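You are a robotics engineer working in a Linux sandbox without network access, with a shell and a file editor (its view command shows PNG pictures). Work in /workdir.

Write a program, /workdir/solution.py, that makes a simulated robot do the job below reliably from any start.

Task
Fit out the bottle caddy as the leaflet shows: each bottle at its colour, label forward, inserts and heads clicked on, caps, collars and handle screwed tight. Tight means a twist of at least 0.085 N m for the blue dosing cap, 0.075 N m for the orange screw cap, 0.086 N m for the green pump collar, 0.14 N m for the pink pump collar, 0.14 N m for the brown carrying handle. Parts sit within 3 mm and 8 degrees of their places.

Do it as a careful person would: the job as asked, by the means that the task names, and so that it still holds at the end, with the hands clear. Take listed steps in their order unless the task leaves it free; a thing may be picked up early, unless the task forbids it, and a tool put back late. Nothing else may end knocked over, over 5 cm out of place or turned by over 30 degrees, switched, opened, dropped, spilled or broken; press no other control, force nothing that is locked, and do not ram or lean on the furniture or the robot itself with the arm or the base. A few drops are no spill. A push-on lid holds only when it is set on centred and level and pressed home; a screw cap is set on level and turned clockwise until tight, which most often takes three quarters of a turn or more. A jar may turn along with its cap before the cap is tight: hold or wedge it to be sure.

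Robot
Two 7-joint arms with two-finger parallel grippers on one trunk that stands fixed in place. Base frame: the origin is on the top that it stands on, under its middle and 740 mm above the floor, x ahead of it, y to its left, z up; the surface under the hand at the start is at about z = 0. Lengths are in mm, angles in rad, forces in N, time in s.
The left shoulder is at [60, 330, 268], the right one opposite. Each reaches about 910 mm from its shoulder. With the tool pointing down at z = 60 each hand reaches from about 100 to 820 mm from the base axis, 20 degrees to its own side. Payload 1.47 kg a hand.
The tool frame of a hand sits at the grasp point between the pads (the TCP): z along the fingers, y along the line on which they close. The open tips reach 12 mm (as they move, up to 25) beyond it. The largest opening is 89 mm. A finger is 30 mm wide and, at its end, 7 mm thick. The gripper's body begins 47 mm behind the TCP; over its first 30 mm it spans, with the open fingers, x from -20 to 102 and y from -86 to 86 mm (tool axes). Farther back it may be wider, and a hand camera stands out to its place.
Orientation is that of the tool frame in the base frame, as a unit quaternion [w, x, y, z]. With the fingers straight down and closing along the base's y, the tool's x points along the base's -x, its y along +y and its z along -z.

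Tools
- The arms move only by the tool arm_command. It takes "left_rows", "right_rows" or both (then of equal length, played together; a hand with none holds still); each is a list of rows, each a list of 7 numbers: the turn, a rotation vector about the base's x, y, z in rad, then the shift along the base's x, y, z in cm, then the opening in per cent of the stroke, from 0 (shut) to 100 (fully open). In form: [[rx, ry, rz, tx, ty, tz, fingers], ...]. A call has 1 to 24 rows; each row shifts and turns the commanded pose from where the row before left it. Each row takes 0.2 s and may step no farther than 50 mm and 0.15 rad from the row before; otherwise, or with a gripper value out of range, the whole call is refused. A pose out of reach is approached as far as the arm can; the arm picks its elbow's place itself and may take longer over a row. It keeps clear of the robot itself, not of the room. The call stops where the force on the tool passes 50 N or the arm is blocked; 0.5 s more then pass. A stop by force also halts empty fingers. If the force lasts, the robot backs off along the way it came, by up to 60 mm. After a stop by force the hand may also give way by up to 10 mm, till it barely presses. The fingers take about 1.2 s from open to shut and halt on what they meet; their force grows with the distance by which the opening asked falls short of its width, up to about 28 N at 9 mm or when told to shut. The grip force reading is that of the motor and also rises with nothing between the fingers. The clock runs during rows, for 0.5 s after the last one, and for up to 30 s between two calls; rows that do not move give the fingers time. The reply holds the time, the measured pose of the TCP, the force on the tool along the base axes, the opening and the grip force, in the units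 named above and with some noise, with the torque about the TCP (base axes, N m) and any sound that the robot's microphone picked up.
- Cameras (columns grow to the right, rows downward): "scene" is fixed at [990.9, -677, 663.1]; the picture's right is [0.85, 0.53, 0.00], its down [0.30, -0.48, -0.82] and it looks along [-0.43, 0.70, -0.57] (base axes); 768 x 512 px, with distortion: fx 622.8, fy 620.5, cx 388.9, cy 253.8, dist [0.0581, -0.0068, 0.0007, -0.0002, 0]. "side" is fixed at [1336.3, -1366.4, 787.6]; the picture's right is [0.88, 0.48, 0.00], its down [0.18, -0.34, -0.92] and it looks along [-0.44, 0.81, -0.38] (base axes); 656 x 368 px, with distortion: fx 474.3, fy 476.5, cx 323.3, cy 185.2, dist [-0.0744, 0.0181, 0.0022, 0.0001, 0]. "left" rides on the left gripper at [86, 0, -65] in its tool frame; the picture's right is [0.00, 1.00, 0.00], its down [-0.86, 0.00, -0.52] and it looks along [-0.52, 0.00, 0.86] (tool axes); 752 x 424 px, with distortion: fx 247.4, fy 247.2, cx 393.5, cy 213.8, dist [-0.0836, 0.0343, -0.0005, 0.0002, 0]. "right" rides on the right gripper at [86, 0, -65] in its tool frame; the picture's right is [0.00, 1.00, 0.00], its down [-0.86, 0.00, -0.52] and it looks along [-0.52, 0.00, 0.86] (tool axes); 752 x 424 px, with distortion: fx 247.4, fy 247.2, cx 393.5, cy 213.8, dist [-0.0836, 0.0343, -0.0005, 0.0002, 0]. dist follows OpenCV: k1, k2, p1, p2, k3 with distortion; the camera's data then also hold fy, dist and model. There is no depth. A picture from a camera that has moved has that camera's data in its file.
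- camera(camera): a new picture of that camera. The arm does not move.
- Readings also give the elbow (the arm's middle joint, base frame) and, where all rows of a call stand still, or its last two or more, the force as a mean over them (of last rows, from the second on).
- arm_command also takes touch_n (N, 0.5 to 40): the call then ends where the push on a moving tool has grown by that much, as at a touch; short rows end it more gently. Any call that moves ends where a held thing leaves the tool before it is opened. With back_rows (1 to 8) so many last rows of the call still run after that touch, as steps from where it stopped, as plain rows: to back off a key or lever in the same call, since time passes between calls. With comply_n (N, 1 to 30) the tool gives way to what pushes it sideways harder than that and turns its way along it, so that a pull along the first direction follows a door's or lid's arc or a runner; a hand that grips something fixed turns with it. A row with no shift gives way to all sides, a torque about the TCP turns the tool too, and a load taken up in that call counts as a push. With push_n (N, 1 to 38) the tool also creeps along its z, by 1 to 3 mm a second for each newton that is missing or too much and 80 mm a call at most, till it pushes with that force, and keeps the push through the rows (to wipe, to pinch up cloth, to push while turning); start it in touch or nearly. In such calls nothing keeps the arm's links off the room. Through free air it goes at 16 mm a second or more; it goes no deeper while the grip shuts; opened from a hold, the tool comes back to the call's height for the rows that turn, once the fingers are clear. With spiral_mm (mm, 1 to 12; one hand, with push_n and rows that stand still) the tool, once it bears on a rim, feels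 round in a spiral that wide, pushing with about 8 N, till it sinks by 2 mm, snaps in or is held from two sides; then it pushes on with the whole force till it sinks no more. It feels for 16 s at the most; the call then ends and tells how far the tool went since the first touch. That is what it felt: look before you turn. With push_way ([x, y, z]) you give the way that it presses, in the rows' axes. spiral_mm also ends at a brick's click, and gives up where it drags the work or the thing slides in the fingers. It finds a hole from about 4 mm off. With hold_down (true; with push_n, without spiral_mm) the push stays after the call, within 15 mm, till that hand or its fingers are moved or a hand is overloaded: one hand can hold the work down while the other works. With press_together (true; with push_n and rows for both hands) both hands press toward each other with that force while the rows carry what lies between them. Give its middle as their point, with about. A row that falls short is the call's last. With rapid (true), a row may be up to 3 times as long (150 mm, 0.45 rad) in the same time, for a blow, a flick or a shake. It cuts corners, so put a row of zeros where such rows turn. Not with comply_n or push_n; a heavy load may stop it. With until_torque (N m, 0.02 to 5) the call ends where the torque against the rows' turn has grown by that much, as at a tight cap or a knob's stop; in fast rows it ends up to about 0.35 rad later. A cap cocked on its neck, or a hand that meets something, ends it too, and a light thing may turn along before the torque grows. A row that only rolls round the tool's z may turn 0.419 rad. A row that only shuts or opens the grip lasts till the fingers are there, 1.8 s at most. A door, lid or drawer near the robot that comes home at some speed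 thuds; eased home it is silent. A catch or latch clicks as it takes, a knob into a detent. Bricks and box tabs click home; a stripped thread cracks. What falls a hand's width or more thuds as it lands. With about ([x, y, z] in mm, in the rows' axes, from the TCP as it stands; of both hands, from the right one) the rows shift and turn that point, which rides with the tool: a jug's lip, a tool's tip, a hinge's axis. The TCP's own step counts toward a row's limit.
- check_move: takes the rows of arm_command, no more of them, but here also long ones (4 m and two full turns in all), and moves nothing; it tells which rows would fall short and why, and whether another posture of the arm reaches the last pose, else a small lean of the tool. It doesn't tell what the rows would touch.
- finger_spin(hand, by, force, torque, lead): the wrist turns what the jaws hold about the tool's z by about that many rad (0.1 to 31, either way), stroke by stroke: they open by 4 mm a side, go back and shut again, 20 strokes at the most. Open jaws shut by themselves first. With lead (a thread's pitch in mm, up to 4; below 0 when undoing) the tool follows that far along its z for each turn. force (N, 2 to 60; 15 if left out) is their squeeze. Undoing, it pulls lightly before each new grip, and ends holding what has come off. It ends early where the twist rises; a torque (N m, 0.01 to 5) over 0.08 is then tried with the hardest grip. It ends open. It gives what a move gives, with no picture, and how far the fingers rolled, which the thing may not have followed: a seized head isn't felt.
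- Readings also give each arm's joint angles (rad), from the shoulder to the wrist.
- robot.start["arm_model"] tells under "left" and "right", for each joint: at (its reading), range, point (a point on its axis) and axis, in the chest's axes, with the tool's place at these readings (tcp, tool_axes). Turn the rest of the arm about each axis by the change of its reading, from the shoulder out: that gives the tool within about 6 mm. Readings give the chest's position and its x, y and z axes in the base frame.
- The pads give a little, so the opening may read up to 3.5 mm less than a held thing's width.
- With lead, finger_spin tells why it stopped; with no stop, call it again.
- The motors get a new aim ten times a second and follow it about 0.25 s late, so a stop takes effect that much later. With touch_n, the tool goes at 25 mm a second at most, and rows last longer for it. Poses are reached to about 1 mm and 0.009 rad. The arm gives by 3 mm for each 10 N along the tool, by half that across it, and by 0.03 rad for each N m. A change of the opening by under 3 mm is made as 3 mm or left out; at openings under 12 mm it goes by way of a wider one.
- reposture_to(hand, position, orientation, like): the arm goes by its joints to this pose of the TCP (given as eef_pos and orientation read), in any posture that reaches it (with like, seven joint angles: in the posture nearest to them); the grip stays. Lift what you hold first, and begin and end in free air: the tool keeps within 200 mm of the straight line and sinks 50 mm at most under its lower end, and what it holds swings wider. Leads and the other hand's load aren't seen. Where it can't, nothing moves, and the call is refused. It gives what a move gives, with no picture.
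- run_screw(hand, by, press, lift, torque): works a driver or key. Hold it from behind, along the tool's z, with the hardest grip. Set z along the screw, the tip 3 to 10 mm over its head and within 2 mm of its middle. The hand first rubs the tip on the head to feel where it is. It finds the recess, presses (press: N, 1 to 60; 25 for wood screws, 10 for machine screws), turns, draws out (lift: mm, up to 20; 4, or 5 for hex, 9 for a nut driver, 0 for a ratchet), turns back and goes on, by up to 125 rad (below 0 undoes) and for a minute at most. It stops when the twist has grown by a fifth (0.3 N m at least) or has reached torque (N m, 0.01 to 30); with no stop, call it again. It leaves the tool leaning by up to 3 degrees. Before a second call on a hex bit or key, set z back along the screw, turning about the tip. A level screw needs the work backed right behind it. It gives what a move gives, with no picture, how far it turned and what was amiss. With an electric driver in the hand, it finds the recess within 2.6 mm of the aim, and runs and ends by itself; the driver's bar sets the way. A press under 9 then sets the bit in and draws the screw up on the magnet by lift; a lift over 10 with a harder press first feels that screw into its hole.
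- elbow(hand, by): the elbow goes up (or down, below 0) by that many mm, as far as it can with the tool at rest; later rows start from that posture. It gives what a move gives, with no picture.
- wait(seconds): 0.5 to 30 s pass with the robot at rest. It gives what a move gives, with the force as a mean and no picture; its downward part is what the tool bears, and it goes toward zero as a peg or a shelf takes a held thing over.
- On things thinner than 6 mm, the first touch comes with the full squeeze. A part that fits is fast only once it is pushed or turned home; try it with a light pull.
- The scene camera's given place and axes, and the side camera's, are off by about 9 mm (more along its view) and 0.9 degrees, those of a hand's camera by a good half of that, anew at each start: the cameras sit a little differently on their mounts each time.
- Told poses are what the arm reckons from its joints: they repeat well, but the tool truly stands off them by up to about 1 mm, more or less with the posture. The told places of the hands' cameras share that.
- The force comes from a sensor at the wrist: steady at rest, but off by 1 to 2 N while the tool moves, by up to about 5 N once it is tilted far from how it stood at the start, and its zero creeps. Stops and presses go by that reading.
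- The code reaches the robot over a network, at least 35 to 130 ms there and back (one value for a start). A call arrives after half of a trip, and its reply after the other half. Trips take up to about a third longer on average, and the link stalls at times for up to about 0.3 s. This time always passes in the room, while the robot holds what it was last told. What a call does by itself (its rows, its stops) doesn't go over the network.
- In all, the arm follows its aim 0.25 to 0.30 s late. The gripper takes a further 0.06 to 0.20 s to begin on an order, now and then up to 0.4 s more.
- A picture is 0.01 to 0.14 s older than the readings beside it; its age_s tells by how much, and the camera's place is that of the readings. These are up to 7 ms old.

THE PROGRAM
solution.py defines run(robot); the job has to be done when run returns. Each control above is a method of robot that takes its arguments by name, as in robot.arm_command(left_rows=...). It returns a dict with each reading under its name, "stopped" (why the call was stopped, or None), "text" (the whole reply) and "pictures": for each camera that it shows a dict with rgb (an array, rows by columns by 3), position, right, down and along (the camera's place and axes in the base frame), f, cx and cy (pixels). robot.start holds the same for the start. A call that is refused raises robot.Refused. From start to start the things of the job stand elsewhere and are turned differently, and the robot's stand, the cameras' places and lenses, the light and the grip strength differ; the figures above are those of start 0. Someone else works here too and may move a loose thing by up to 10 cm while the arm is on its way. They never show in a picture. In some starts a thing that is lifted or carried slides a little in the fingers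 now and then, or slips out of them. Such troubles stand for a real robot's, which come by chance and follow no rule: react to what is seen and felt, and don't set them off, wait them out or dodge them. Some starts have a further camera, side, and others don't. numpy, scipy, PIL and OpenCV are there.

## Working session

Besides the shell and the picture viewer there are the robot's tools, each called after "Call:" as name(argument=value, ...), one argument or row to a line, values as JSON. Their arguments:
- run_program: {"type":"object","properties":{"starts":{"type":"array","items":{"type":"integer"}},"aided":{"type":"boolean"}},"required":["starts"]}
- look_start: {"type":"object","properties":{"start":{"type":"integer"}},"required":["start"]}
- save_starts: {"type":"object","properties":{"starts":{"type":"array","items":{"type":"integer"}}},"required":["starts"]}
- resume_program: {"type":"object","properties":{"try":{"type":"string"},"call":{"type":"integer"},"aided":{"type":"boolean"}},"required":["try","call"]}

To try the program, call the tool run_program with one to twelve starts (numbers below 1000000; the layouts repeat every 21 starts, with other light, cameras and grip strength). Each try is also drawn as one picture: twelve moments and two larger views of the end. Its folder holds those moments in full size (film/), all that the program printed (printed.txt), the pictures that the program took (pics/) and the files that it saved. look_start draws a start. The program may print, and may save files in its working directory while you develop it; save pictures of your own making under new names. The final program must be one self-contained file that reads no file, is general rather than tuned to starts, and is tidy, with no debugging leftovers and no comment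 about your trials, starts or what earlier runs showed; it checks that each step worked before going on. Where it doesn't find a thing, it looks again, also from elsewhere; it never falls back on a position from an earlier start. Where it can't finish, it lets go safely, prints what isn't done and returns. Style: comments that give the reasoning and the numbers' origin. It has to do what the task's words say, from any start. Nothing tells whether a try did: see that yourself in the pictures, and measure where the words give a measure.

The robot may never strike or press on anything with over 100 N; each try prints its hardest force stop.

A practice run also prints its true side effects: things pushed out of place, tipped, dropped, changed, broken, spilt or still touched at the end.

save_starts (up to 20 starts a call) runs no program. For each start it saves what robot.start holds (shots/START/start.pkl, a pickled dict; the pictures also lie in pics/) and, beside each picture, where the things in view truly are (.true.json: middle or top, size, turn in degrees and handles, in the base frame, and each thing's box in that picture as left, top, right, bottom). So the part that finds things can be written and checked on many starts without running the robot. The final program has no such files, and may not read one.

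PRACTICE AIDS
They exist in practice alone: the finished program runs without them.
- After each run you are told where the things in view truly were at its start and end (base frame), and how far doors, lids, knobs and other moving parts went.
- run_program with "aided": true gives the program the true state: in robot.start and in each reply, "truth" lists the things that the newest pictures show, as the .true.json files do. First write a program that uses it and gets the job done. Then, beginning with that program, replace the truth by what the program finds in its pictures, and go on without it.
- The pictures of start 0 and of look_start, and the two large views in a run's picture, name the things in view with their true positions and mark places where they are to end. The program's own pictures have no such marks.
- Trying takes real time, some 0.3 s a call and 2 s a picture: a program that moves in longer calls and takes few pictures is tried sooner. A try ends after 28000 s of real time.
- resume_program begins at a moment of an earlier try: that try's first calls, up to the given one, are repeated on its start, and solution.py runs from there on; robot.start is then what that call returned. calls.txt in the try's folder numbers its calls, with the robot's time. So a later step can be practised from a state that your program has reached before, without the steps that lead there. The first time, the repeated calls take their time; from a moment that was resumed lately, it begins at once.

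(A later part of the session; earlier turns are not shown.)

```bash
cd /workdir; cat dev/src/60_task.py
```

```text
# ---------------------------------------------------------------------------------------------
# The job
# ---------------------------------------------------------------------------------------------

STEPS = ("bottle", "insert", "cap", "pump", "collar", "head", "handle")     # the leaflet's order
ATTEMPTS = 8
SURVEY_HEIGHT = 230.0


class Job:
    """One arm works at a time; the other waits at its side of the table."""

    def __init__(self, robot):
        link = Link(robot)
        self.hands = [Hand(link, "right"), Hand(link, "left")]
        self.world = World()

    def holder(self):
        return next((hand for hand in self.hands if hand.load is not None), None)

    def held(self):
        return [hand.load for hand in self.hands]

    def parking(self, hand):
        return Pose(pointing_down(0), [410, hand.side * 450, 280])

    def park(self, hand):
        if not hand.parked:
            hand.travel(self.parking(hand), self.world.terrain())
            hand.parked = True

    def use(self, hand):
        for other in self.hands:
            if other is not hand:
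                self.park(other)
        return hand

    def nearest_hand(self, point):
        return self.use(min(self.hands, key=lambda hand: norm(point - hand.shoulder) - 150 * (not hand.parked)))

    def unfold(self):
        """An arm may start in a posture that is unfit for this table, so it is parked by its joints."""
        for hand in self.hands:
            hand.move(hand.aim.at_height(max(hand.aim.p[2], 280)))
            if not hand.can_follow(self.parking(hand)):
                hand.reposture(self.parking(hand), next(hand.postures(self.parking(hand))))
            self.park(hand)

    # Finding

    def survey(self):
        """Pictures of the whole table, from two stations for each hand."""
        views = []
        for hand in self.hands:
            self.use(hand)
            if hand.load is None:
                hand.grip(STROKE)
            for y in (125, 370):
                views += look_round(hand, self.world.terrain(), np.array([490, hand.side * y, SURVEY_HEIGHT]), 40)
        return views

    def review(self, point):
        """Looks round a place where something may have changed, and then everywhere if a part is lost."""
        world = self.world
        centre = np.array([*np.clip(point[:2], [380, -430], [600, 430]), SURVEY_HEIGHT])
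        views = look_round(self.nearest_hand(centre), world.terrain(), centre, 40)
        box = np.clip(centre + [[-220, -220, -1e3], [220, 220, 1e3]], *SEARCHED)
        world.review(views, box, self.held())
        if world.lost(self.held()):
            world.review(views + self.survey(), SEARCHED, self.held())

    def examine(self, part):
        """Looks at a part from four sides, close by, and finds its attitude anew."""
        world, middle = self.world, part.middle
        views = look_round(self.nearest_hand(middle), world.terrain(), middle + 40 * Z, 0)
        box = middle + np.outer([-1, 1], [1, 1, 1]) * (part.shape.radius + 40)
        world.search([part], Evidence(views, *np.maximum(box, SEARCHED[0])), views)
        if part.pose is None:
            raise Trouble(f"the {part.name} is not where it was")

    # Fitting

    def shift(self, part, tilt):
        """Sets the part on a free spot at that tilt, if there is a way to."""
        plan = plan_setting_down(self.hands, self.world, part, tilt)
        if plan is not None:
            pick(self.world, part, plan._replace(hand=self.use(plan.hand)))
            set_down(plan.hand, self.world, plan.end)
        return plan is not None

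    def free_up(self, part):
        """Stands the part up, or else moves it or the nearest thing in the way to more room.
        What is upside down is laid on its side first."""
        def as_it_is(thing):
            return thing.pose.tilt if 0.7 <= thing.pose.tilt < 2.3 else PI / 2 * (thing.pose.tilt > 2)

        tries = [(part, 0.0)] if part.kind != "pump" and part.pose.tilt < 2.3 else []
        gaps = {other: other.distance(part.pose(part.shape.corners)).min() for other in self.world.loose()}
        tries += [(other, as_it_is(other)) for other in sorted(gaps, key=gaps.get)
                  if gaps[other] < 60 and (other.kind != "pump" or other.pose.tilt > 0.7)]
        for other, tilt in tries:
            if self.shift(other, tilt):
                return self.examine(other)
        raise Trouble(f"no way was found to grip the {part.name}")

    def install(self, part):
        """Takes the part from wherever it is, or goes on with it in the hand, until it is home."""
        world, hand, entered = self.world, self.holder(), False
        if hand is None:
            if part.pose is None:
                raise Trouble(f"the {part.name} was not found")
            if part.pose.tilt > 0.14 or part.has_front:
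                self.examine(part)
            for _ in range(4):
                if plan := plan_fitting(self.hands, world, part):
                    break
                self.free_up(part)
            else:
                raise Trouble(f"the {part.name} did not come to rest where it can be gripped")
            hand, entered = self.use(plan.hand), world.has_entered(part)
            pick(world, part, plan)
        if not entered:
            place(self.use(hand), world)
        fasten(hand, world)

    def put_aside(self, hand):
        """Sets the load down on a free spot, as it is held."""
        terrain, part = self.world.terrain(), hand.load
        tool = hand.aim.shifted(-flat((hand.aim @ hand.hold)(part.shape.middle)))
        tool = tool.shifted(Z * (BOARD_TOP - tool(hand.cloud())[:, 2].min()))
        ends = on_places(tool, free_places(terrain, part.shape.radius / 2))
        end = best_end(self.use(hand), terrain, ends, hand.span + 10, part.lift)
        if end is None:
            raise Trouble(f"there is no room to set the {part.name} down")
        set_down(hand, self.world, end)

    def release(self):
        """After trouble: notes a lost load, and takes the fingers off what they were working on."""
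        for hand in self.hands:
            if hand.load is not None:
                hand.load.last_place = hand.pose(hand.hold.p)
                if hand.opening < 3:
                    hand.load = None
            if hand.load is None and hand.asked == 0:
                let_go(hand)

    def recover(self, part, attempt):
        self.release()
        hand = self.holder()
        if hand is not None and (hand.load is not part or (attempt % 2 and part.kind != "pump")):
            self.put_aside(hand)
        places = [other.last_place for other in (*self.world.lost(self.held()), part) if other.last_place is not None]
        self.review(places[0] if places else self.world.caddy.pose.p)

    def do(self, part):
        self.world.confirmed = []
        for attempt in range(ATTEMPTS):
            try:
                if attempt:
                    self.recover(part, attempt - 1)
                return self.install(part)
            except Trouble as trouble:
                print(f"{part.name}: {trouble}")
        raise Trouble(f"the {part.name} could not be fitted")

    def work(self):
        world = self.world
        self.unfold()
        world.read_survey(self.survey())
        for kind in STEPS:
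            while todo := [part for part in world.parts.values() if part.kind == kind and part not in world.fitted]:
                # What stands upright goes first, which leaves more room for the rest.
                self.do(min(todo, key=lambda part: PI if part.pose is None else round(part.pose.tilt, 0)))

    def finish(self):
        """Lets go of what is still held and takes the hands out of the way."""
        for action in (self.release, lambda: self.holder() and self.put_aside(self.holder()),
                       *(functools.partial(self.park, hand) for hand in self.hands)):
            try:
                action()
            except Trouble as trouble:
                print(trouble)
        undone = [name for name, part in self.world.parts.items() if part not in self.world.fitted]
        print(f"Not done: {', '.join(undone)}." if undone else "The caddy is fitted out.")


def run(robot):
    job = Job(robot)
    try:
        job.work()
    except Trouble as trouble:
        print(f"Giving up: {trouble}.")
    job.finish()
```

```bash
cd /workdir; cat dev/src/50_skills.py
```

```text
# ---------------------------------------------------------------------------------------------
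# Handling
# ---------------------------------------------------------------------------------------------

# Where a part is tried when it catches on its seat's rim: a lattice of 0.9 mm, the nearest first.
# The cameras judge the way along the tool's x less well, so the search spreads faster that way.
PECKS = sorted((0.9 * np.array([i + j / 2, j * 0.866, 0]) for i in range(-6, 7) for j in range(-6, 7)),
               key=lambda offset: math.hypot(offset[0], 1.4 * offset[1]))[:40]
HARDEST_PUSH = 40.0      # push fits take up to 35 N, and the arm stops at 50


def camera_side(tool):
    return unit(flat(tool.R[:, 0]))


def look_from(hand, terrain, poses):
    """Pictures from the poses, or from as near to them as the hand can get."""
    views = []
    for pose in poses:
        if pose := hand.vantage(pose, terrain):
            hand.travel(pose, terrain)
            views.append(hand.look())
    return views


def look_over_tool(hand, terrain, tool):
    """A picture from as close above a pose of the tool as is clear, on the way down to it."""
    hand.travel(tool, terrain, tool)
    return hand.look()


def camera_above(tool):
    """The pose drawn back so that its camera looks straight down on the place; an error in height
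    then does not move what it sees."""
    return tool.shifted(-70 * camera_side(tool))


def look_round(hand, terrain, centre, offset):
    """Pictures from four sides, starting with the side that the wrist is nearer to."""
    sides = heading(centre - hand.shoulder) + np.array([2.4, 0.8, -0.8, -2.4]) * math.copysign(1, hand.roll(hand.aim))
    return look_from(hand, terrain, [Pose(pointing_down(side), centre + offset * toward(side)) for side in sides])


def follow_load(hand, world, view, gain=0.15):
    """Notes whether the load has slid in the fingers: that would be downward, or about the line
    between the pads. A single view is unsure of distances, so only a fit that gains so much counts."""
    load, part = view.load, hand.load
    load.shape = hand.load_seen
    before = agreement(load, [view], world.things())
    after = fit(load, [view], world.things(), [1.5, 0.5, 5, 0.03, 0.1, 0.1 if part.has_front else 0.002],
                axes=pointing_down(heading(view.tool.R[:, 0])), pivot=Z * np.clip(hand.hold.inverse()(Z * 15)[2], 0, part.shape.height))
    if after > before + gain:
        hand.hold = view.tool.inverse() @ load.pose
    load.pose = view.tool @ hand.hold


def as_seen(thing, view, others):
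    """The thing's shape with just the edges that the view shows, and just where it shows them."""
    edges = Edges(view, thing, others, 1.5)
    shown = (edges.clarity > 0.4) & (np.abs(edges.offset) < 1.5)
    return thing.shape.with_edges(np.column_stack([edges.local[:, :14], edges.offset])[shown])


def pick(world, part, plan):
    """Looks at the part closely, grips it and notes how it sits in the fingers."""
    hand, grip, terrain = plan.hand, plan.grip, world.terrain()
    hand.asked, hand.span = min(STROKE, plan.opening), grip.span
    tool = part.pose @ grip.tool
    upright = Pose(pointing_down(heading(tool.R[:, 0])), part.middle)
    wide = look_from(hand, terrain, [upright.at_height(CRUISE)])
    for other in world.loose():
        if other not in world.confirmed and world.seems_gone(other, wide):
            other.last_place, other.pose = other.middle, None
            raise Trouble(f"the {other.name} is not where it was")
    views = [*look_from(hand, terrain, [camera_above(upright)]), look_over_tool(hand, terrain, tool @ BACK_OFF)]
    world.refit(part, views)
    hand.move(Pose((part.pose @ grip.tool).R, [*(part.pose @ grip.tool @ BACK_OFF).p[:2], hand.aim.p[2]]))
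    hand.approach(part.pose @ grip.tool @ BACK_OFF)
    hand.approach(part.pose @ grip.tool)
    world.refit(part, [*views, hand.look()])
    if norm((part.pose @ grip.tool).p - hand.pose.p) > 1.5:
        hand.approach(part.pose @ grip.tool)
    hand.grip(0)
    if not -7 - 9 * (part.kind == "pump") < hand.opening - grip.width < 3:      # a pump's flange gives by 13 mm
        raise Trouble(f"the fingers closed to {hand.opening:.0f} mm on the {part.name}")
    # The pads centre the part between them; what is off along them, and about them, stays.
    error = hand.pose.inverse() @ part.pose @ grip.tool
    hand.hold = Pose(turn(rotvec(error.R) * Y), error.p * [1, 0, 1]) @ grip.tool.inverse()
    hand.load, hand.load_seen, part.pose = part, part.shape, None
    follow_load(hand, world, view := hand.look(), 0.2)
    hand.load_seen = as_seen(view.load, view, world.things())


def unload(hand):
    """From now on the part counts as standing where the hand has brought it."""
    part, hand.load = hand.load, None
    part.pose = hand.pose @ hand.hold
    part.last_place = part.middle


def let_go(hand):
    """Takes the push off what is held, opens, and backs away along the tool's axis."""
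    hand.play([hand.pose])
    hand.grip(max(hand.opening, hand.span) + 10)
    hand.move(hand.aim @ BACK_OFF, step=10)


def set_down(hand, world, end):
    """Lowers the load until it, or the fingers, touch the board, and lets go."""
    part, terrain, planned = hand.load, world.terrain(), end @ hand.hold
    hand.travel(end, terrain, end)
    follow_load(hand, world, hand.look())
    end = planned @ hand.hold.inverse()
    end = end.shifted(-Z * min(0.0, terrain.floor_gap(end(hand.cloud()))))
    hand.move(end.at_height(max(end.p[2] + 10, hand.aim.p[2])))
    hand.approach(end.shifted(7 * Z))
    hand.feel(end.shifted(-3 * Z), 2, 0.7)
    unload(hand)
    let_go(hand)
    if part.pose.tilt < 0.75:
        part.pose = Pose(swing(part.pose.axis, Z) @ part.pose.R, [*part.pose.p[:2], BOARD_TOP])


def thread_in(hand, tool):
    """Feels a pump's dip tube into the neck, from the pose at which its end is level with the rim.
    The camera can hardly tell if it leans its way, and 3 degrees put its end 5 mm off."""
    for aside in (0, -4, 4, -8, 8):
        level = tool.shifted(aside * camera_side(tool))
        hand.move(level.shifted(7 * Z))
        if not hand.feel(level.shifted(-10 * Z), 2, 1.5):
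            return
        hand.move(hand.aim.shifted(6 * Z))
    raise Trouble("the dip tube does not enter the neck")


def place(hand, world):
    """Brings the load onto its seat. Parts have under a millimetre of play and catch on flat rims,
    so it is lowered lightly, and where it catches it is lifted and tried a little to one side."""
    part, sizes, terrain = hand.load, hand.load.sizes, world.terrain()
    end = best_end(hand, world.terrain(*world.stack(part)), on_seat(part, world.seat(part), hand.hold),
                   hand.span + 10, part.lift - 30)
    if end is None:
        raise Trouble(f"the {part.name} cannot be brought to its seat as it is held")
    spin = heading((world.seat(part).inverse() @ end @ hand.hold).R[:, 0])

    def tool(height):
        return world.seat(part).spun(spin).shifted(Z * (height - sizes.home)) @ hand.hold.inverse()

    def look_again(view):
        follow_load(hand, world, view)
        world.refit_seat(part, [*views, view])

    def height():
        return (hand.pose @ hand.hold).p[2] - BOARD_TOP

    views = look_from(hand, terrain, [camera_above(end)] if angle_between(end.axis, -Z) < 0.3 else [])
    look_again(last := look_over_tool(hand, terrain, end))
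    views.append(last)
    hand.move(tool(max(height(), sizes.rim + 8)))
    if part.kind == "pump":
        thread_in(hand, tool(NECK_TOP))
    hand.approach(tool(sizes.rim + 8))
    for count, peck in enumerate(PECKS):
        if count % 8 == 0:
            hand.move(tool(sizes.rim + 6))
            look_again(hand.look())
        offset = pointing_down(heading(end.R[:, 0])) @ peck
        hand.line_up(tool(sizes.rim + 2.5).shifted(offset), hand.hold(Z * 66 if part.kind == "pump" else Z * 0))
        bottom = tool(sizes.home - 3).shifted(offset)
        hand.feel(bottom, 2, 0.7)
        if part.kind == "head":
            # Its socket is tight from the mouth on, so only a push tells. The pads slide at 24 N.
            first = height()
            part.clicked = press(hand, 18)
            if part.clicked or height() < first - 2:
                return
        elif height() < sizes.entered:
            if height() > sizes.home + 2 and part.kind in ("bottle", "pump"):
                hand.feel(bottom, 3, 0.7)       # it may only have rubbed on the way
            return
        hand.move(hand.aim.shifted(3 * Z))
    raise Trouble(f"the {part.name} does not enter its seat")


def press(hand, most):
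    """Pushes down, step by step, until a snap is heard or the push has reached the most; tells
    whether it snapped. Under a push the arm gives outward half as far as upward, which would cock
    the part, so the aim is drawn back by as much as the tool has moved or pushes sideways."""
    start, zero = hand.pose.p, hand.force
    outward = unit(flat(start - hand.shoulder))

    def snaps(poses):
        hand.play(poses)
        return "snap" in hand.link.readings["text"]

    snapped = False
    for _ in range(30):
        push = hand.force - zero
        if snapped or push[2] > most or start[2] - hand.pose.p[2] > 12:
            break
        drift = flat(hand.pose.p - start) - flat(push) / 3      # sideways the arm resists with 3 N a millimetre
        snapped = snaps([hand.aim.shifted(-1.5 * Z - 0.5 * outward - 0.6 * drift)])
    # A part that has jammed comes free when the push wanders a little.
    snapped = snapped or snaps([hand.aim.shifted(radius * toward(k)) for k, radius in enumerate([1] + [2] * 12 + [0])])
    return snaps(hand.path([hand.pose], 3)) or snapped


def press_on_top(hand, world, part):
    """Presses a part home with the shut tips."""
    top = Pose(hand.aim.R, part.pose(Z * (part.shape.height + tip_reach(0))))
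    hand.grip(0)
    hand.travel(top, world.terrain())
    hand.approach(top.shifted(4 * Z))
    hand.feel(top.shifted(-5 * Z), 2, 0.7)
    part.clicked = press(hand, HARDEST_PUSH)
    hand.move(hand.aim @ BACK_OFF, step=10)
    hand.grip(40)


def screw(hand, world, part):
    """Turns the part clockwise, stroke by stroke, until the twist stops the arm at 1.7 times what
    is asked for. Should the fingers slip before that, 1.3 times will do."""
    terrain = world.terrain(part, *world.stack(part))
    lead, most_turn = (1.25, 90) if part.kind == "handle" else (3.0, 30)     # threads' pitch, and twice their length
    goal, least = 1.7 * TIGHT[part.name], 1.3 * TIGHT[part.name]
    axis, zero, turned, snug = part.pose.p, hand.twist, 0.0, False
    while turned < most_turn:
        if hand.opening < hand.span - 5:
            raise Trouble(f"the fingers have lost the {part.name}")
        # The twist builds up over the last half radian and the arm stops late, so that is done slowly.
        step = 0.025 if snug else ROW_RAD
        if poses := hand.rolling(axis, -step, lead, terrain):
            stopped = hand.play(poses, until_torque=max(0.03, goal - (hand.twist - zero)) if snug else 0.06)
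            if snug and (stopped or (len(poses) == 24 and hand.twist - zero > least)):
                return
            turned, snug = turned + step * len(poses) * (not stopped) + 0.5 * stopped, stopped or hand.twist - zero > 0.05
            continue
        level = hand.pose.p[2]
        hand.play([hand.aim.at_height(level)])
        hand.grip(hand.opening + 9)
        hand.move(Pose(pointing_down(heading(hand.aim.R[:, 0])), [*axis[:2], level]))
        while poses := hand.rolling(axis, ROW_RAD, 0, terrain):
            hand.play(poses)
        zero, turned = hand.twist, turned + 0.5
        hand.grip(0)
        hand.play([hand.aim.shifted(-Z)])      # 2 N keep it on its thread
    raise Trouble(f"the {part.name} does not come tight")


def square_bottle(hand, world, part):
    """Tightening wrings the bottle by up to 9 degrees in its pocket: turns it back by its cap.
    That takes 0.01 N m; at 0.04 the bottle has met its pocket, and more would undo the cap."""
    bottle, back = world.stack(part)[0], 0.12
    for _ in range(3):
        met = hand.play([hand.aim.turned(Z * angle, part.pose.p) for angle in np.linspace(0, back, 9)[1:]], until_torque=0.04)
        bottle.pose = bottle.pose.spun(-world.misfit(bottle)[3])
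        world.refit_bottle(bottle, [hand.look()])
        back = -world.misfit(bottle)[3]
        if abs(back) < 0.04 or met:
            break


def look_over(hand, world, part):
    """Looks at a part on its seat from the tags' side, where labels and nozzles are, and returns
    how far it is from home."""
    terrain, seat = world.terrain(), world.seat(part)
    side = heading(seat.p - hand.shoulder)
    side += np.clip(wrap(heading(seat.R[:, 0]) - side), -2.4, 2.4)
    above = Pose(pointing_down(side), part.pose(Z * part.shape.height))
    views = look_from(hand, terrain, [above.shifted(60 * toward(side)), above, camera_above(above)])
    world.refit_seat(part, views)
    world.refit(part, views, standing=part.kind == "bottle")
    if part.find_front(views, world.things(part), trust=1.0):
        world.refit(part, views, standing=part.kind == "bottle")
    return world.misfit(part)


def fasten(hand, world):
    """Brings the part that the hand holds on its seat home, lets go and checks it."""
    part = hand.load
    unload(hand)
    if part.has_front:
        hand.move(hand.aim.turned(-Z * world.misfit(part)[3], part.pose.p))
    if part.kind == "insert":
        part.clicked = press(hand, HARDEST_PUSH)
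    elif part.name in TIGHT:
        screw(hand, world, part)
        part.pose = part.pose.at_height(world.seat(part).p[2])
        if part.kind != "handle":
            square_bottle(hand, world, part)
    let_go(hand)
    part.pose = world.seat(part).shifted(Z * 4 * (part.kind == "head" and not part.clicked))
    aside, above, lean, turned = look_over(hand, world, part)
    if part.kind == "head" and not part.clicked and world.has_entered(part) and abs(turned) < 0.07:
        press_on_top(hand, world, part)
        part.pose = world.seat(part)
        aside, above, lean, turned = look_over(hand, world, part)
    if part.kind in ("insert", "head") and not part.clicked and above > 0.5:      # the microphone may miss it
        raise Trouble(f"the {part.name} did not click")
    # The task allows 3 mm and 8 degrees.
    if aside > 3 or above > 2.5 or lean > 0.12 or abs(turned) > 0.07 + 0.04 * (part.kind == "bottle"):
        raise Trouble(f"the {part.name} is not home")
    world.fitted.append(part)
```

```bash
cd /workdir; cat dev/src/40_world.py; cat dev/mock.py; cat dev/exp/hook.py
```

```text
# ---------------------------------------------------------------------------------------------
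# The table
# ---------------------------------------------------------------------------------------------

# Corners of the space that is searched: all that the hands reach, up to the handle's height.
SEARCHED = np.array([[190, -540, 2], [740, 540, 170]])


class Terrain:
    """How high the things stand over each spot of the table, to keep clear of them."""

    CELL, LOW, SIZE = 2.0, np.array([-100, -900]), np.array([550, 900])
    MARGINS = (0, 2, 4, 6, 10, 14, 20)

    def __init__(self, board, things):
        self.board, self.unreachable = board, set()
        height = np.full(self.SIZE, -100, np.float32)
        for thing in things:
            for piece in thing.shape.solids:
                corners = self.cells(thing.pose(piece.corners))
                rows, columns = np.mgrid[tuple(slice(a, b + 1) for a, b in zip(corners.min(axis=0), corners.max(axis=0)))]
                foot = np.stack([rows, columns, 0 * rows], axis=-1) * self.CELL + [*self.LOW, 0]
                gap = 0.7 - thing.pose.inverse()(foot) @ piece.planes[:, :3].T - piece.planes[:, 3]
                slope = piece.planes[:, :3] @ thing.pose.R[2]
                level = gap / np.where(np.abs(slope) < 1e-6, 1e-6, slope)
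                top, bottom = level[..., slope > -1e-6].min(axis=-1), level[..., slope <= -1e-6].max(axis=-1)
                height[rows, columns] = np.maximum(height[rows, columns], np.where(top > bottom, top - 0.7, -100))
        self.heights = np.array([cv2.dilate(height, cv2.getStructuringElement(cv2.MORPH_ELLIPSE, (margin + 1,) * 2))
                                 for margin in self.MARGINS])

    def cells(self, points):
        return np.clip(np.rint((points[..., :2] - self.LOW) / self.CELL).astype(int), 0, self.SIZE - 1)

    def floor(self, points):
        return BOARD_TOP * self.board.covers(points, 2.0)

    def floor_gap(self, points):
        return (points[:, 2] - self.floor(points)).min()

    def clearance(self, points):
        """How near (up to 20 mm) the points come to any thing on their way straight up or down."""
        rows, columns = self.cells(points).T
        above = (points[:, 2] - self.heights[:, rows, columns]).min(axis=1)
        return min(20.0, WALL - points[:, 1].max(), np.hypot(self.MARGINS, np.maximum(above, 0)).min())

    def rise(self, points, margin):
        """How far the points must go up to be that far from everything, sideways and upward."""
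        rows, columns = self.cells(points).T
        tops = np.maximum(self.heights[np.searchsorted(self.MARGINS, margin), rows, columns], BOARD_TOP)
        return (tops + margin - points[:, 2]).max()

    def free_spots(self, radius):
        """The roomiest places on each half of the board, well inside its border, for a thing of that radius."""
        distances, chosen = cv2.distanceTransform((self.heights[0] < 0).astype(np.uint8), cv2.DIST_L2, 5) * self.CELL, []
        for side in (1, -1):
            spots = self.board.pose(list(itertools.product(range(-80, 81, 20), side * np.arange(20, 341, 20), [BOARD_TOP])))
            room, count = distances[tuple(self.cells(spots).T)], len(chosen) + 3
            for k in np.argsort(-room):
                if (len(chosen) < count and room[k] > max(radius + 15, 0.6 * room.max())
                        and all(norm(spots[k] - spot) > 60 for spot in chosen)):
                    chosen.append(spots[k])
        return chosen


class World:
    """What is known of the things on the table. A part has no pose while it is held or lost."""

    def __init__(self):
        self.board, self.caddy = Thing("board", BOARD), Thing("caddy", CADDY)
        self.stand, self.leaflet = Thing("stand", STAND), Thing("leaflet", LEAFLET)
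        self.parts = make_parts()
        self.fitted = []        # the parts that are home, in the order of their fitting
        self.confirmed = []     # the parts that have just been searched for

    def things(self, *but):
        """What stands on the table and may hide a thing or be in the way."""
        return [thing for thing in (self.caddy, self.stand, *self.parts.values())
                if thing.pose is not None and thing not in but]

    def loose(self):
        return [part for part in self.parts.values() if part.pose is not None and part not in self.fitted]

    def terrain(self, *but):
        if self.leaflet.pose is None:      # nothing is known yet: anything may be anywhere
            return Terrain(None, [Thing("anything", Shape(block(GREY, *SEARCHED.T)), Pose())])
        # The leaflet's sides are faint and found only to within 30 mm.
        leaflets = [Thing("leaflet", LEAFLET, self.leaflet.pose @ Pose(p=[8, y, 0])) for y in (-30, 30)]
        return Terrain(self.board, [*self.things(*but), *leaflets, Thing("peg", PEG, self.board.pose)])

    # Seats

    def stack(self, part):
        """What else has been fitted at the part's pocket, from the bottom up."""
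        return [other for other in self.fitted if other.colour == part.colour
                and other is not part and "handle" not in (other.kind, part.kind)]

    def mate(self, part):
        """The thing that the part goes onto or into; a head goes on the pump, not on its collar."""
        depth = {"bottle": 0, "insert": 1, "pump": 1}.get(part.kind, 2)
        return [self.caddy, *self.stack(part)[:depth]][-1]

    def seat(self, part):
        """The part's pose when it is home."""
        seat = self.caddy.pose @ Pose(p=[0, 0 if part.kind == "handle" else POCKETS[part.colour], part.sizes.home])
        mate = self.mate(part)
        if mate is not self.caddy:
            seat.p[:2] = mate.pose(Z * mate.shape.height)[:2]
        return seat

    def misfit(self, part):
        """How far the part is from home: sideways, upward, leaning and, if that matters, turned."""
        pose = self.seat(part).inverse() @ part.pose
        datum = Z * part.sizes.tips if part.kind == "pump" else part.shape.middle     # where it shows
        offset = pose(datum) - datum
        return norm(offset[:2]), offset[2], pose.tilt, heading(pose.R[:, 0]) * part.has_front

    def has_entered(self, part):
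        """Whether the part is in or on its seat and only has to be turned or pushed home."""
        aside, above, lean, turned = self.misfit(part)
        return (aside < 3.5 and above < part.sizes.entered - part.sizes.home and lean < 0.17
                and (part.kind != "bottle" or abs(turned) < 0.4))

    # Looking again

    def refit_caddy(self, views):
        """Fits the caddy from where it is thought to be; what is on it goes along."""
        before = self.caddy.pose
        if fit(self.caddy, views, self.things(self.caddy), [4, 4, 0.01, 1e-4, 1e-4, 0.03], (6, 4, 3, 2, 1)) < FOUND:
            self.caddy.pose = before
            return False
        for part in self.fitted:
            part.pose = self.caddy.pose @ before.inverse() @ part.pose
        return True

    def refit_bottle(self, bottle, views):
        """Fits a bottle within its play in the pocket; what is on it goes along."""
        before = bottle.pose.p
        score = fit(bottle, views, self.things(bottle), [1.5, 1.5, 0.01, 1e-4, 1e-4, 0.08], (3, 2, 1.5, 1))
        for part in self.stack(bottle):
            part.pose = part.pose.shifted(bottle.pose.p - before)
        return score

    def refit(self, part, views, standing=True):
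        """Fits a part from where it is thought to be, or else marks it as lost."""
        part.last_place = part.middle
        if part.refit(views, self.things(part), standing) < FOUND:
            part.pose = None
            raise Trouble(f"the {part.name} is not where it was")

    def refit_seat(self, part, views):
        if not self.refit_caddy(views):
            raise Trouble("the caddy is not where it was")
        bottle, mate = next(iter(self.stack(part)), None), self.mate(part)
        if bottle and self.refit_bottle(bottle, views) < FOUND:
            raise Trouble(f"the {bottle.name} is not seen in its place")
        if mate not in (self.caddy, bottle):
            fit(mate, views, self.things(mate), [1, 1, 0.01, 1e-4, 1e-4, 1e-4], (2, 1.5, 1, 1))

    def seems_gone(self, part, views):
        """Whether the near views show other colours where they should show the part's."""
        points = part.pose(part.shape.lattice(4))
        shown = [0.7] * 12      # a part that is hardly in view stays where it was
        for view in best_views(views, part.middle, 4):
            pixels, inside = view.project(points)
            depth, colour = view.cast(points, self.things())
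            inside &= (depth == view.cast(points, [part])[0]) & (depth < np.minimum(400, view.cast(points, [])[0]))
            inside[inside] = view.unhidden()[tuple(pixels[inside, ::-1].astype(int).T)]
            if inside.any():
                colours = view.colours(pixels[inside])
                glare = smoothstep(colours.max(axis=1), 0.7, 0.85)
                shown += list(np.maximum(glare, families(colours)[np.arange(len(colours)), colour[inside]]))
        return np.mean(shown) < 0.55      # a part in its place gives 0.8 or more

    # Searching

    def read_survey(self, views):
        """Calibrates the cameras and finds everything in pictures of the whole table."""
        for hand in {view.hand for view in views}:
            balance_white(hand, [view for view in views if view.hand is hand])
        calibrate(views, [], (2, 1, 1))
        evidence = Evidence(views, *SEARCHED)
        self.board.pose = evidence.rectangle(BOARD, GREY, 0, np.arange(-0.3, 0.3, 0.01))
        self.search_box(self.caddy, WARM, evidence, views)
        calibrate(views, [self.board, self.caddy], (6, 4, 3, 2, 1, 1))
        if min(agreement(thing, views, self.things(thing)) for thing in (self.board, self.caddy)) <= FOUND:
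            raise Trouble("the caddy and its board were not found")
        self.search_box(self.stand, WHITE, evidence, views)
        self.best_of(self.leaflet, evidence.leaflets(self.board.pose.p[0] - 150), views, (8, 5, 3))
        self.search(self.parts.values(), evidence, views)

    def review(self, views, box, held):
        """Checks the things in the views, and searches the box for those that are lost."""
        evidence = Evidence(views, *box)
        before = self.caddy.pose
        if not self.refit_caddy(views):
            if self.search_box(self.caddy, WARM, evidence, views) <= FOUND:
                self.caddy.pose = before
            for part in self.fitted:
                part.pose = self.caddy.pose @ before.inverse() @ part.pose
        for part in self.loose():
            if self.seems_gone(part, views):
                part.last_place, part.pose = part.middle, None
        self.confirmed = self.lost(held)
        self.search(self.confirmed, evidence, views)

    def lost(self, held):
        return [part for part in self.parts.values() if part.pose is None and part not in held]

    def best_of(self, thing, poses, views, reaches):
        """Fits a thing that stands flat from each of the poses, and keeps the best."""
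        results = []
        for thing.pose in poses:
            results.append((fit(thing, views, self.things(thing), [8, 8, 0.01, 1e-4, 1e-4, 0.1], reaches), thing.pose))
        score, thing.pose = max(results, key=lambda result: result[0])
        return score

    def search_box(self, thing, colour, evidence, views):
        pose = evidence.rectangle(thing.shape, colour, BOARD_TOP, np.arange(0, PI, 0.025))
        return self.best_of(thing, [pose, pose.turned(Z * PI)], views, (6, 4, 3, 2, 1))

    def search(self, parts, evidence, views):
        """Looks for the parts in what the known things leave of the evidence."""
        for thing in self.things(*parts):
            evidence.explain(thing)
        for part in parts:
            guesses = [] if part.pose is None else [part.pose]
            if part.kind == "pump":
                guesses.append(self.stand.pose @ Pose(p=STAND_SEATS[part.colour]))
            if part.last_place is not None:
                guesses += [self.seat(part).shifted(Z * up) for up in (0, part.sizes.rim - part.sizes.home)]
            part.score = part.search(evidence, views, self.board, self.things(part), guesses)
            if part.score <= FOUND + 0.01:
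                part.pose = None
            else:
                part.last_place = part.middle
                evidence.explain(part)
"""kinematic mock: checks planning and motion logic without perception"""
from off import *
import resource, traceback
class Refused(Exception): pass
class Robot:
    Refused=Refused
    def __init__(s,n):
        s.start=pickle.load(open(f'/workdir/shots/{n}/start.pkl','rb')); s.r={k:v for k,v in s.start.items() if k not in('pictures','arm_model')}
        s.K={h:Kinematics(s.start,h) for h in('left','right')}; s.P={}; s.J={}; s.t=0; s.width=0; s.turned=0; s.n=dict(repost=0,pics=0,calls=0); s.low={}; s.j1=9; s.j7=0
        for h in s.K:
            w,x,y,z=s.r[h+'_orientation']; s.P[h]=Pose(Rotation.from_quat([x,y,z,w]).as_matrix(),s.r[h+'_eef_pos']); s.J[h]=np.array(s.r[h+'_joint angles'])
            s.start['pictures'][h]=s.pic(h)
    def pic(s,h):
        c=s.P[h]@NOMINAL_MOUNT; p=dict(s.start['pictures'][h]); p.update(position=c.p,right=c.R[:,0],down=c.R[:,1],along=c.R[:,2]); return p
    def reply(s,h,stopped=None,text=''):
        x,y,z,w=Rotation.from_matrix(s.P[h].R).as_quat(); s.n['calls']+=1
        s.r.update({h+'_orientation':[w,x,y,z],h+'_eef_pos':s.P[h].p,h+'_joint angles':s.J[h],'stopped':stopped,'text':text,'time':s.t}); return dict(s.r)
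    def camera(s,camera): s.n['pics']+=1; r=s.reply(camera); r['pictures']={camera:s.pic(camera)}; return r
    def ik(s,h,P,J):
        J=s.K[h].solve(P,J,-9)
        assert J is not None,('unreachable',P.p); return J
    def reposture_to(s,hand,position,orientation,like):
        w,x,y,z=orientation; s.P[hand]=Pose(Rotation.from_quat([x,y,z,w]).as_matrix(),position); s.J[hand]=s.ik(hand,s.P[hand],np.array(like)-[.1,0,-.1,0,0,0,0]); s.n['repost']+=1; s.t+=2; return s.reply(hand)
    def arm_command(s,left_rows=None,right_rows=None,touch_n=None,until_torque=None,push_n=None,comply_n=None):
        h='left' if left_rows else 'right'; hand=[x for x in job.hands if x.name==h][0]; W=job.world; s.t+=0.6
        assert 0<len(left_rows or right_rows)<=24
        for row in left_rows or right_rows:
            assert norm(row[:3])<=0.15 and norm(row[3:6])<=5 and 0<=row[6]<=100,row
            s.P[h]=s.P[h].turned(row[:3]).shifted(np.array(row[3:6])*10); s.J[h]=s.ik(h,s.P[h],s.J[h]); s.t+=max(0.2,norm(row[3:6])*0.4*bool(touch_n))
            s.r[h+'_opening']=max(row[6]*STROKE/100,s.width if row[6]==0 else 0); P=s.P[h]
            if W.leaflet.pose is not None:
                s.j1=min(s.j1,s.J[h][0]); s.j7=max(s.j7,abs(s.J[h][6]))
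                if norm(row[:6])>1e-6:
                    pts=P(gripper_points(round(s.r[h+'_opening']))); 
                    for th in [*W.things(),W.leaflet]:
                        if norm(th.middle-P.p)<th.shape.radius+200 and th is not s.cur and not (s.cur and th in W.stack(s.cur)):
                            d=th.distance(pts).min()
                            if d<3: s.low[(s.cur and s.cur.name,th.name)]=min(d,s.low.get((s.cur and s.cur.name,th.name),9))
            if until_torque:
                s.turned-=row[2]; tw=max(0,s.turned-(50 if s.cur.kind=='handle' else 12))*0.3; old=s.r[h+'_torque'][2]
                if tw-old>until_torque: s.r[h+'_torque']=[0,0,tw]; return s.reply(h,'as was asked')
            if touch_n and touch_n<5:
                L=hand.load
                if L is None: return s.reply(h,'as was asked')
                pose=P@hand.hold
                if norm(flat(pose.p-W.seat(L).p))<6 and pose.p[2]<W.seat(L).p[2]+{'insert':1.5,'cap':4,'collar':6,'head':1.5,'handle':9}.get(L.kind,0): s.turned=0; return s.reply(h,'as was asked')
                if P(hand.cloud())[:,2].min()<8: return s.reply(h,'as was asked')
        s.r[h+'_torque']=[0,0,max(0,s.turned-(50 if s.cur.kind=='handle' else 12))*0.3 if until_torque else 0]
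        return s.reply(h,text='snap' if push_n else '')
    cur=None
lib.fit=lambda *a,**k:0.6
lib.agreement=lambda *a:0.6
lib.Part.find_front=lambda *a,**k:False
lib.press=lambda *a:True
lib.as_seen=lambda t,*a:t.shape
lib.World.seems_gone=lambda *a:False
lib.Evidence=lambda *a:None
lib.World.search=lambda *a:None
lib.World.review=lambda *a:None
opick=lib.pick
def pick2(world,part,plan):
    rb.width=plan.grip.width; rb.cur=part; tool=part.pose@plan.grip.tool
    if V or part.pose.tilt>0.14: notes.append('%s t%.0f %s tool%.0f>%.0f w%.0f room%.0f'%(part.name,np.degrees(part.pose.tilt),plan.hand.name[0],np.degrees(angle_between(tool.axis,-Z)),np.degrees(angle_between(plan.end.axis,-Z)),plan.grip.width,room(world.terrain(part),tool,plan.opening)))
    opick(world,part,plan)
lib.pick=pick2
def run_one(n,edit=None):
    global job,rb,notes
    notes=[]; rb=Robot(n); job=lib.Job(rb); t=time.time()
    def read(self,views):
        P=pickle.load(open(f'/workdir/dev/cache/w{n}.pkl','rb'))[0]
        for th in (self.board,self.caddy,self.stand,self.leaflet,*self.parts.values()): th.pose=P[th.name]
        T=truth(n)
        for nm,p in self.parts.items():
            tr=T[NAMES[nm]]
            if p.pose is None: print('missing',nm); self.fitted.append(p); p.pose=Pose(p=[400,-800,0]); continue
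            if 10<tr['tilt']<45:
                a=np.radians(tr['tilt']); p.pose=p.pose.turned(rotvec(swing(p.pose.axis,np.cos(a)*Z+np.sin(a)*unit(flat(p.pose.axis)))),p.middle)
        for p in self.parts.values():
            if p.pose is not None and p.kind not in('pump','handle'): p.refit([],[])
            if p.pose is not None:
                pts=p.pose(p.shape.corners); g=(pts[:,2]-8*self.board.covers(pts,0)).min()
                if g<4: p.pose=p.pose.shifted(-Z*g)
        if edit: edit(self)
    lib.World.read_survey=read
    lib.ATTEMPTS=2
    try: job.work()
    except Exception as e: print('FAIL',repr(e)); V and traceback.print_exc()
    print(n,'t%.0f cpu%.0f'%(rb.t,time.time()-t),*rb.n.values(),'j1 %.2f j7 %.2f'%(rb.j1,rb.j7),{k:round(v,1) for k,v in rb.low.items()} or '','; '.join(notes),flush=True)
V='-v' in sys.argv
if __name__=='__main__':
    for n in map(int,[a for a in sys.argv[1:] if a!='-v']): run_one(n)
# ---- development hooks ----
import os, pickle, time, traceback, resource, builtins
np.set_printoptions(precision=1, suppress=True, linewidth=220, formatter={'float_kind': lambda v: '%.1f' % v})
_log = open('log.txt', 'w', buffering=1); _obs = open('obs.pkl', 'wb'); _S = dict(n=0, t=0.0, job=None, truth={}, depth=0)
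_NAMES={'brown handle':'brown carrying handle','blue cap':'blue dosing cap','orange cap':'orange screw cap','pink collar':'pink pump collar','green collar':'green pump collar','pink pump':'thick foam pump','green pump':'thin spray pump','pink head':'pink foam head','green head':'green spray head','blue insert':'pale blue pour spout','orange insert':'pale orange dropper plug','caddy':'wooden bottle caddy'}
def _p(tag, *a): builtins.print(tag, _S['n'], '%.0fs' % _S['t'], *a, file=_log)
def print(*a): _p('!!', *a); _S['last'] = a
def _ps(P): return 'None' if P is None else '%s t%.1f y%.1f' % (P.p, np.degrees(P.tilt), np.degrees(heading(P.R[:, 0])))
_call = Link.call
def _call2(self, name, **k):
    _S['n'] += 1
    try: r = _call(self, name, **k)
    except Refusal as e: _S['n'] -= 1; _p('~~', str(e)[:100], np.round(k.get('like', []), 2).tolist()); raise
    _S['t'] = self.readings['time']
    for t in r.get('truth') or []: _S['truth'][t['name']] = dict(t, n=_S['n'])
    h = k.get('hand') or k.get('camera') or ('left' if 'left_rows' in k else 'right')
    rows = k.get(h + '_rows'); opts = {a: b for a, b in k.items() if not a.endswith('rows') and a not in ('hand', 'camera', 'position', 'orientation', 'like')}
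    heard = [l for l in r.get('text','').split('\n') if 'heard' in l or 'reach' in l]
    if name == 'camera': _p('. ', 'camera', h)
    else: _p('. ', h[0], name[:3], len(rows or []), opts or '', np.array(r[h + '_eef_pos']), 'F', np.array(r[h + '_force']), 'Tz%.3f o%.1f j1 %.2f j7 %.2f' % (r[h + '_torque'][2], r[h + '_opening'], r[h + '_joint angles'][0], r[h + '_joint angles'][6]), (r['stopped'] or '')[:150], *heard)
    return r
Link.call = _call2
def _state():
    j = _S['job']; w = j.world
    return dict(n=_S['n'], poses={t.name: t.pose and (t.pose.R, t.pose.p) for t in (w.board, w.caddy, w.stand, w.leaflet, *w.parts.values())}, fitted=[p.name for p in w.fitted],
                last={p.name: p.last_place for p in w.parts.values()},
                hands={h.name: dict(mount=(h.mount.R, h.mount.p), balance=h.balance, opening=h.opening, asked=h.asked, load=h.load and h.load.name, hold=h.hold and (h.hold.R, h.hold.p), aim=(h.aim.R, h.aim.p), offset=(h.offset.R, h.offset.p), parked=h.parked, joints=h.joints) for h in j.hands})
_look = Hand.look
def _look2(self):
    v = _look(self); pickle.dump(dict(_state(), kind='view', hand=self.name, tool=(v.tool.R, v.tool.p), truth={k: t for k, t in _S['truth'].items() if t['n'] == _S['n']}), _obs); _obs.flush(); return v
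Hand.look = _look2
def _err(part, pose=None):
    pose = pose or part.pose; t = _S['truth'].get(_NAMES.get(part.name, part.name))
    if pose is None or t is None: return ''
    return 'err%s t%.0f/%.0f y%.0f/%.0f age%d' % (pose((part.shape.low + part.shape.high) / 2) - t['centre'], np.degrees(pose.tilt), t['tilt'], np.degrees(heading(pose.R[:, 1])), t['yaw'], _S['n'] - t['n'])
def _trace(owner, name, after=None):
    f = owner[name] if isinstance(owner, dict) else getattr(owner, name)
    def g(*a, **k):
        names = [x.name for x in a if isinstance(x, (Thing, Hand))]
        if after is None: _p('> ', name, *names)
        r = f(*a, **k)
        if after and not (name == 'refit' and 'reaches' in k and r > 0.28): _p('< ', name, *names, after(r, *a))
        return r
    owner.__setitem__(name, g) if isinstance(owner, dict) else setattr(owner, name, g)
for _n in 'pick set_down place press screw square_bottle'.split(): _trace(globals(), _n)
for _n in 'survey review examine shift free_up put_aside recover'.split(): _trace(Job, _n)
_trace(globals(), 'look_over', lambda r, h, w, p: '%.1f %.1f lean %.1f turn %.1f ' % (r[0], r[1], np.degrees(r[2]), np.degrees(r[3])) + _err(p))
_fit = fit
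def fit(thing, views, others, *a, **k):
    if thing.name != 'load': return _fit(thing, views, others, *a, **k)
    P = thing.pose; b = agreement(thing, views, others); r = _fit(thing, views, others, *a, **k); T = views[0].tool
    _S['load'] = '%.2f>%.2f d%s r%s ' % (b, r, (thing.middle - P(thing.shape.middle)) @ T.R, np.degrees(rotvec(thing.pose.R @ P.R.T)) @ T.R); return r
_trace(globals(), 'follow_load', lambda r, h, w, v, *a: _S['load'] + _err(h.load, h.pose @ h.hold))
_trace(globals(), 'best_plan', lambda r, hs, p, *a: r and '%s lean %.0f>%.0f width %.0f open %.0f cpu %.0f' % (r.hand.name, np.degrees(angle_between((p.pose @ r.grip.tool).axis, -Z)), np.degrees(angle_between(r.end.axis, -Z)), r.grip.width, r.opening, time.process_time()))
_trace(Part, 'refit', lambda r, p, v, *a: '%.2f nv%d %s ' % (r, len(v), _ps(p.pose)) + _err(p))
_refit = Part.refit
_trace(Part, 'search', lambda r, p, *a: '%.2f %s ' % (r, _ps(p.pose)) + _err(p))
_trace(World, 'refit_caddy', lambda r, w, v: '%s %s ' % (r, _ps(w.caddy.pose)) + _err(w.caddy))
_trace(World, 'refit_bottle', lambda r, w, b, v: '%.2f %s ' % (r, _ps(b.pose)) + _err(b))
_do = Job.do; _states = []
def _do2(self, part):
    _states.append(_state()); pickle.dump(_states, open('states.pkl', 'wb')); _p('##', part.name, 'cpu %.0f' % time.process_time())
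    if STOP_AT and part.kind == STOP_AT: raise Trouble('stop asked')
    return _do(self, part)
Job.do = _do2
def restore(job, s):
    w = job.world
    for t in (w.board, w.caddy, w.stand, w.leaflet, *w.parts.values()): t.pose = s['poses'][t.name] and Pose(*s['poses'][t.name])
    w.fitted = [w.parts[n] for n in s['fitted']]
    for p in w.parts.values(): p.last_place = s['last'][p.name]
    for h in job.hands:
        d = s['hands'][h.name]; h.mount, h.aim, h.offset = Pose(*d['mount']), Pose(*d['aim']), Pose(*d['offset']); h.balance, h.asked, h.parked = d['balance'], d['asked'], d['parked']
def _work(self):
    world = self.world; self.unfold(); world.read_survey(self.survey()); bad = []
    for kind in STEPS:
        while todo := [p for p in world.parts.values() if p.kind == kind and ONLY(p) and p not in world.fitted and p not in bad and (kind == 'handle' or all(b.colour != p.colour for b in bad))]:
            part = min(todo, key=lambda part: PI if part.pose is None else round(part.pose.tilt, 0))
            try: self.do(part)
            except Trouble as t:
                print('GIVEUP', t); bad.append(part); self.release()
                if self.holder(): self.put_aside(self.holder())
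Job.work = _work
ONLY = lambda p: True
STOP_AT = None; RESUME = None; ATTEMPTS = 3
def run(robot):
    global RESUME
    RESUME = None
    if 'scene' not in robot.start.get('pictures', {}):
        import glob
        for f in sorted(glob.glob('/workdir/runs/*/states.pkl'))[::-1]:
            for s in pickle.load(open(f, 'rb')):
                if RESUME is None and all(norm(np.array(robot.start[h + '_joint angles']) - s['hands'][h]['joints']) < 0.004 for h in ('left', 'right')): RESUME = f.split('/')[-2], s['n'], s
    if RESUME:
        s = RESUME[2]; builtins.print(RESUME[:2])
        first = pickle.load(open('/workdir/runs/%s/first.pkl' % RESUME[0], 'rb'))
        robot.start.update({k: v for k, v in first.items() if k not in robot.start}); robot.start['pictures'] = first['pictures']
        Job.unfold = lambda self: None; Job.survey0 = Job.survey; _S['n'] = RESUME[1]
        def once(self): Job.survey = Job.survey0
        Job.survey = once; World.read_survey = lambda self, v: restore(_S['job'], s)
    pickle.dump({k: (v if k != 'pictures' else {c: dict(p, rgb=None) for c, p in v.items()}) for k, v in robot.start.items()}, open('first.pkl', 'wb'))
    job = _S['job'] = Job(robot)
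    try:
        try: job.work()
        except Trouble as trouble: print(f"Giving up: {trouble}.")
        job.finish()
    except Exception: print(traceback.format_exc())
    builtins.print(str(_S.get('last'))[-90:], 'cpu %.0f %dMB' % (time.process_time(), resource.getrusage(0).ru_maxrss / 1024))
```

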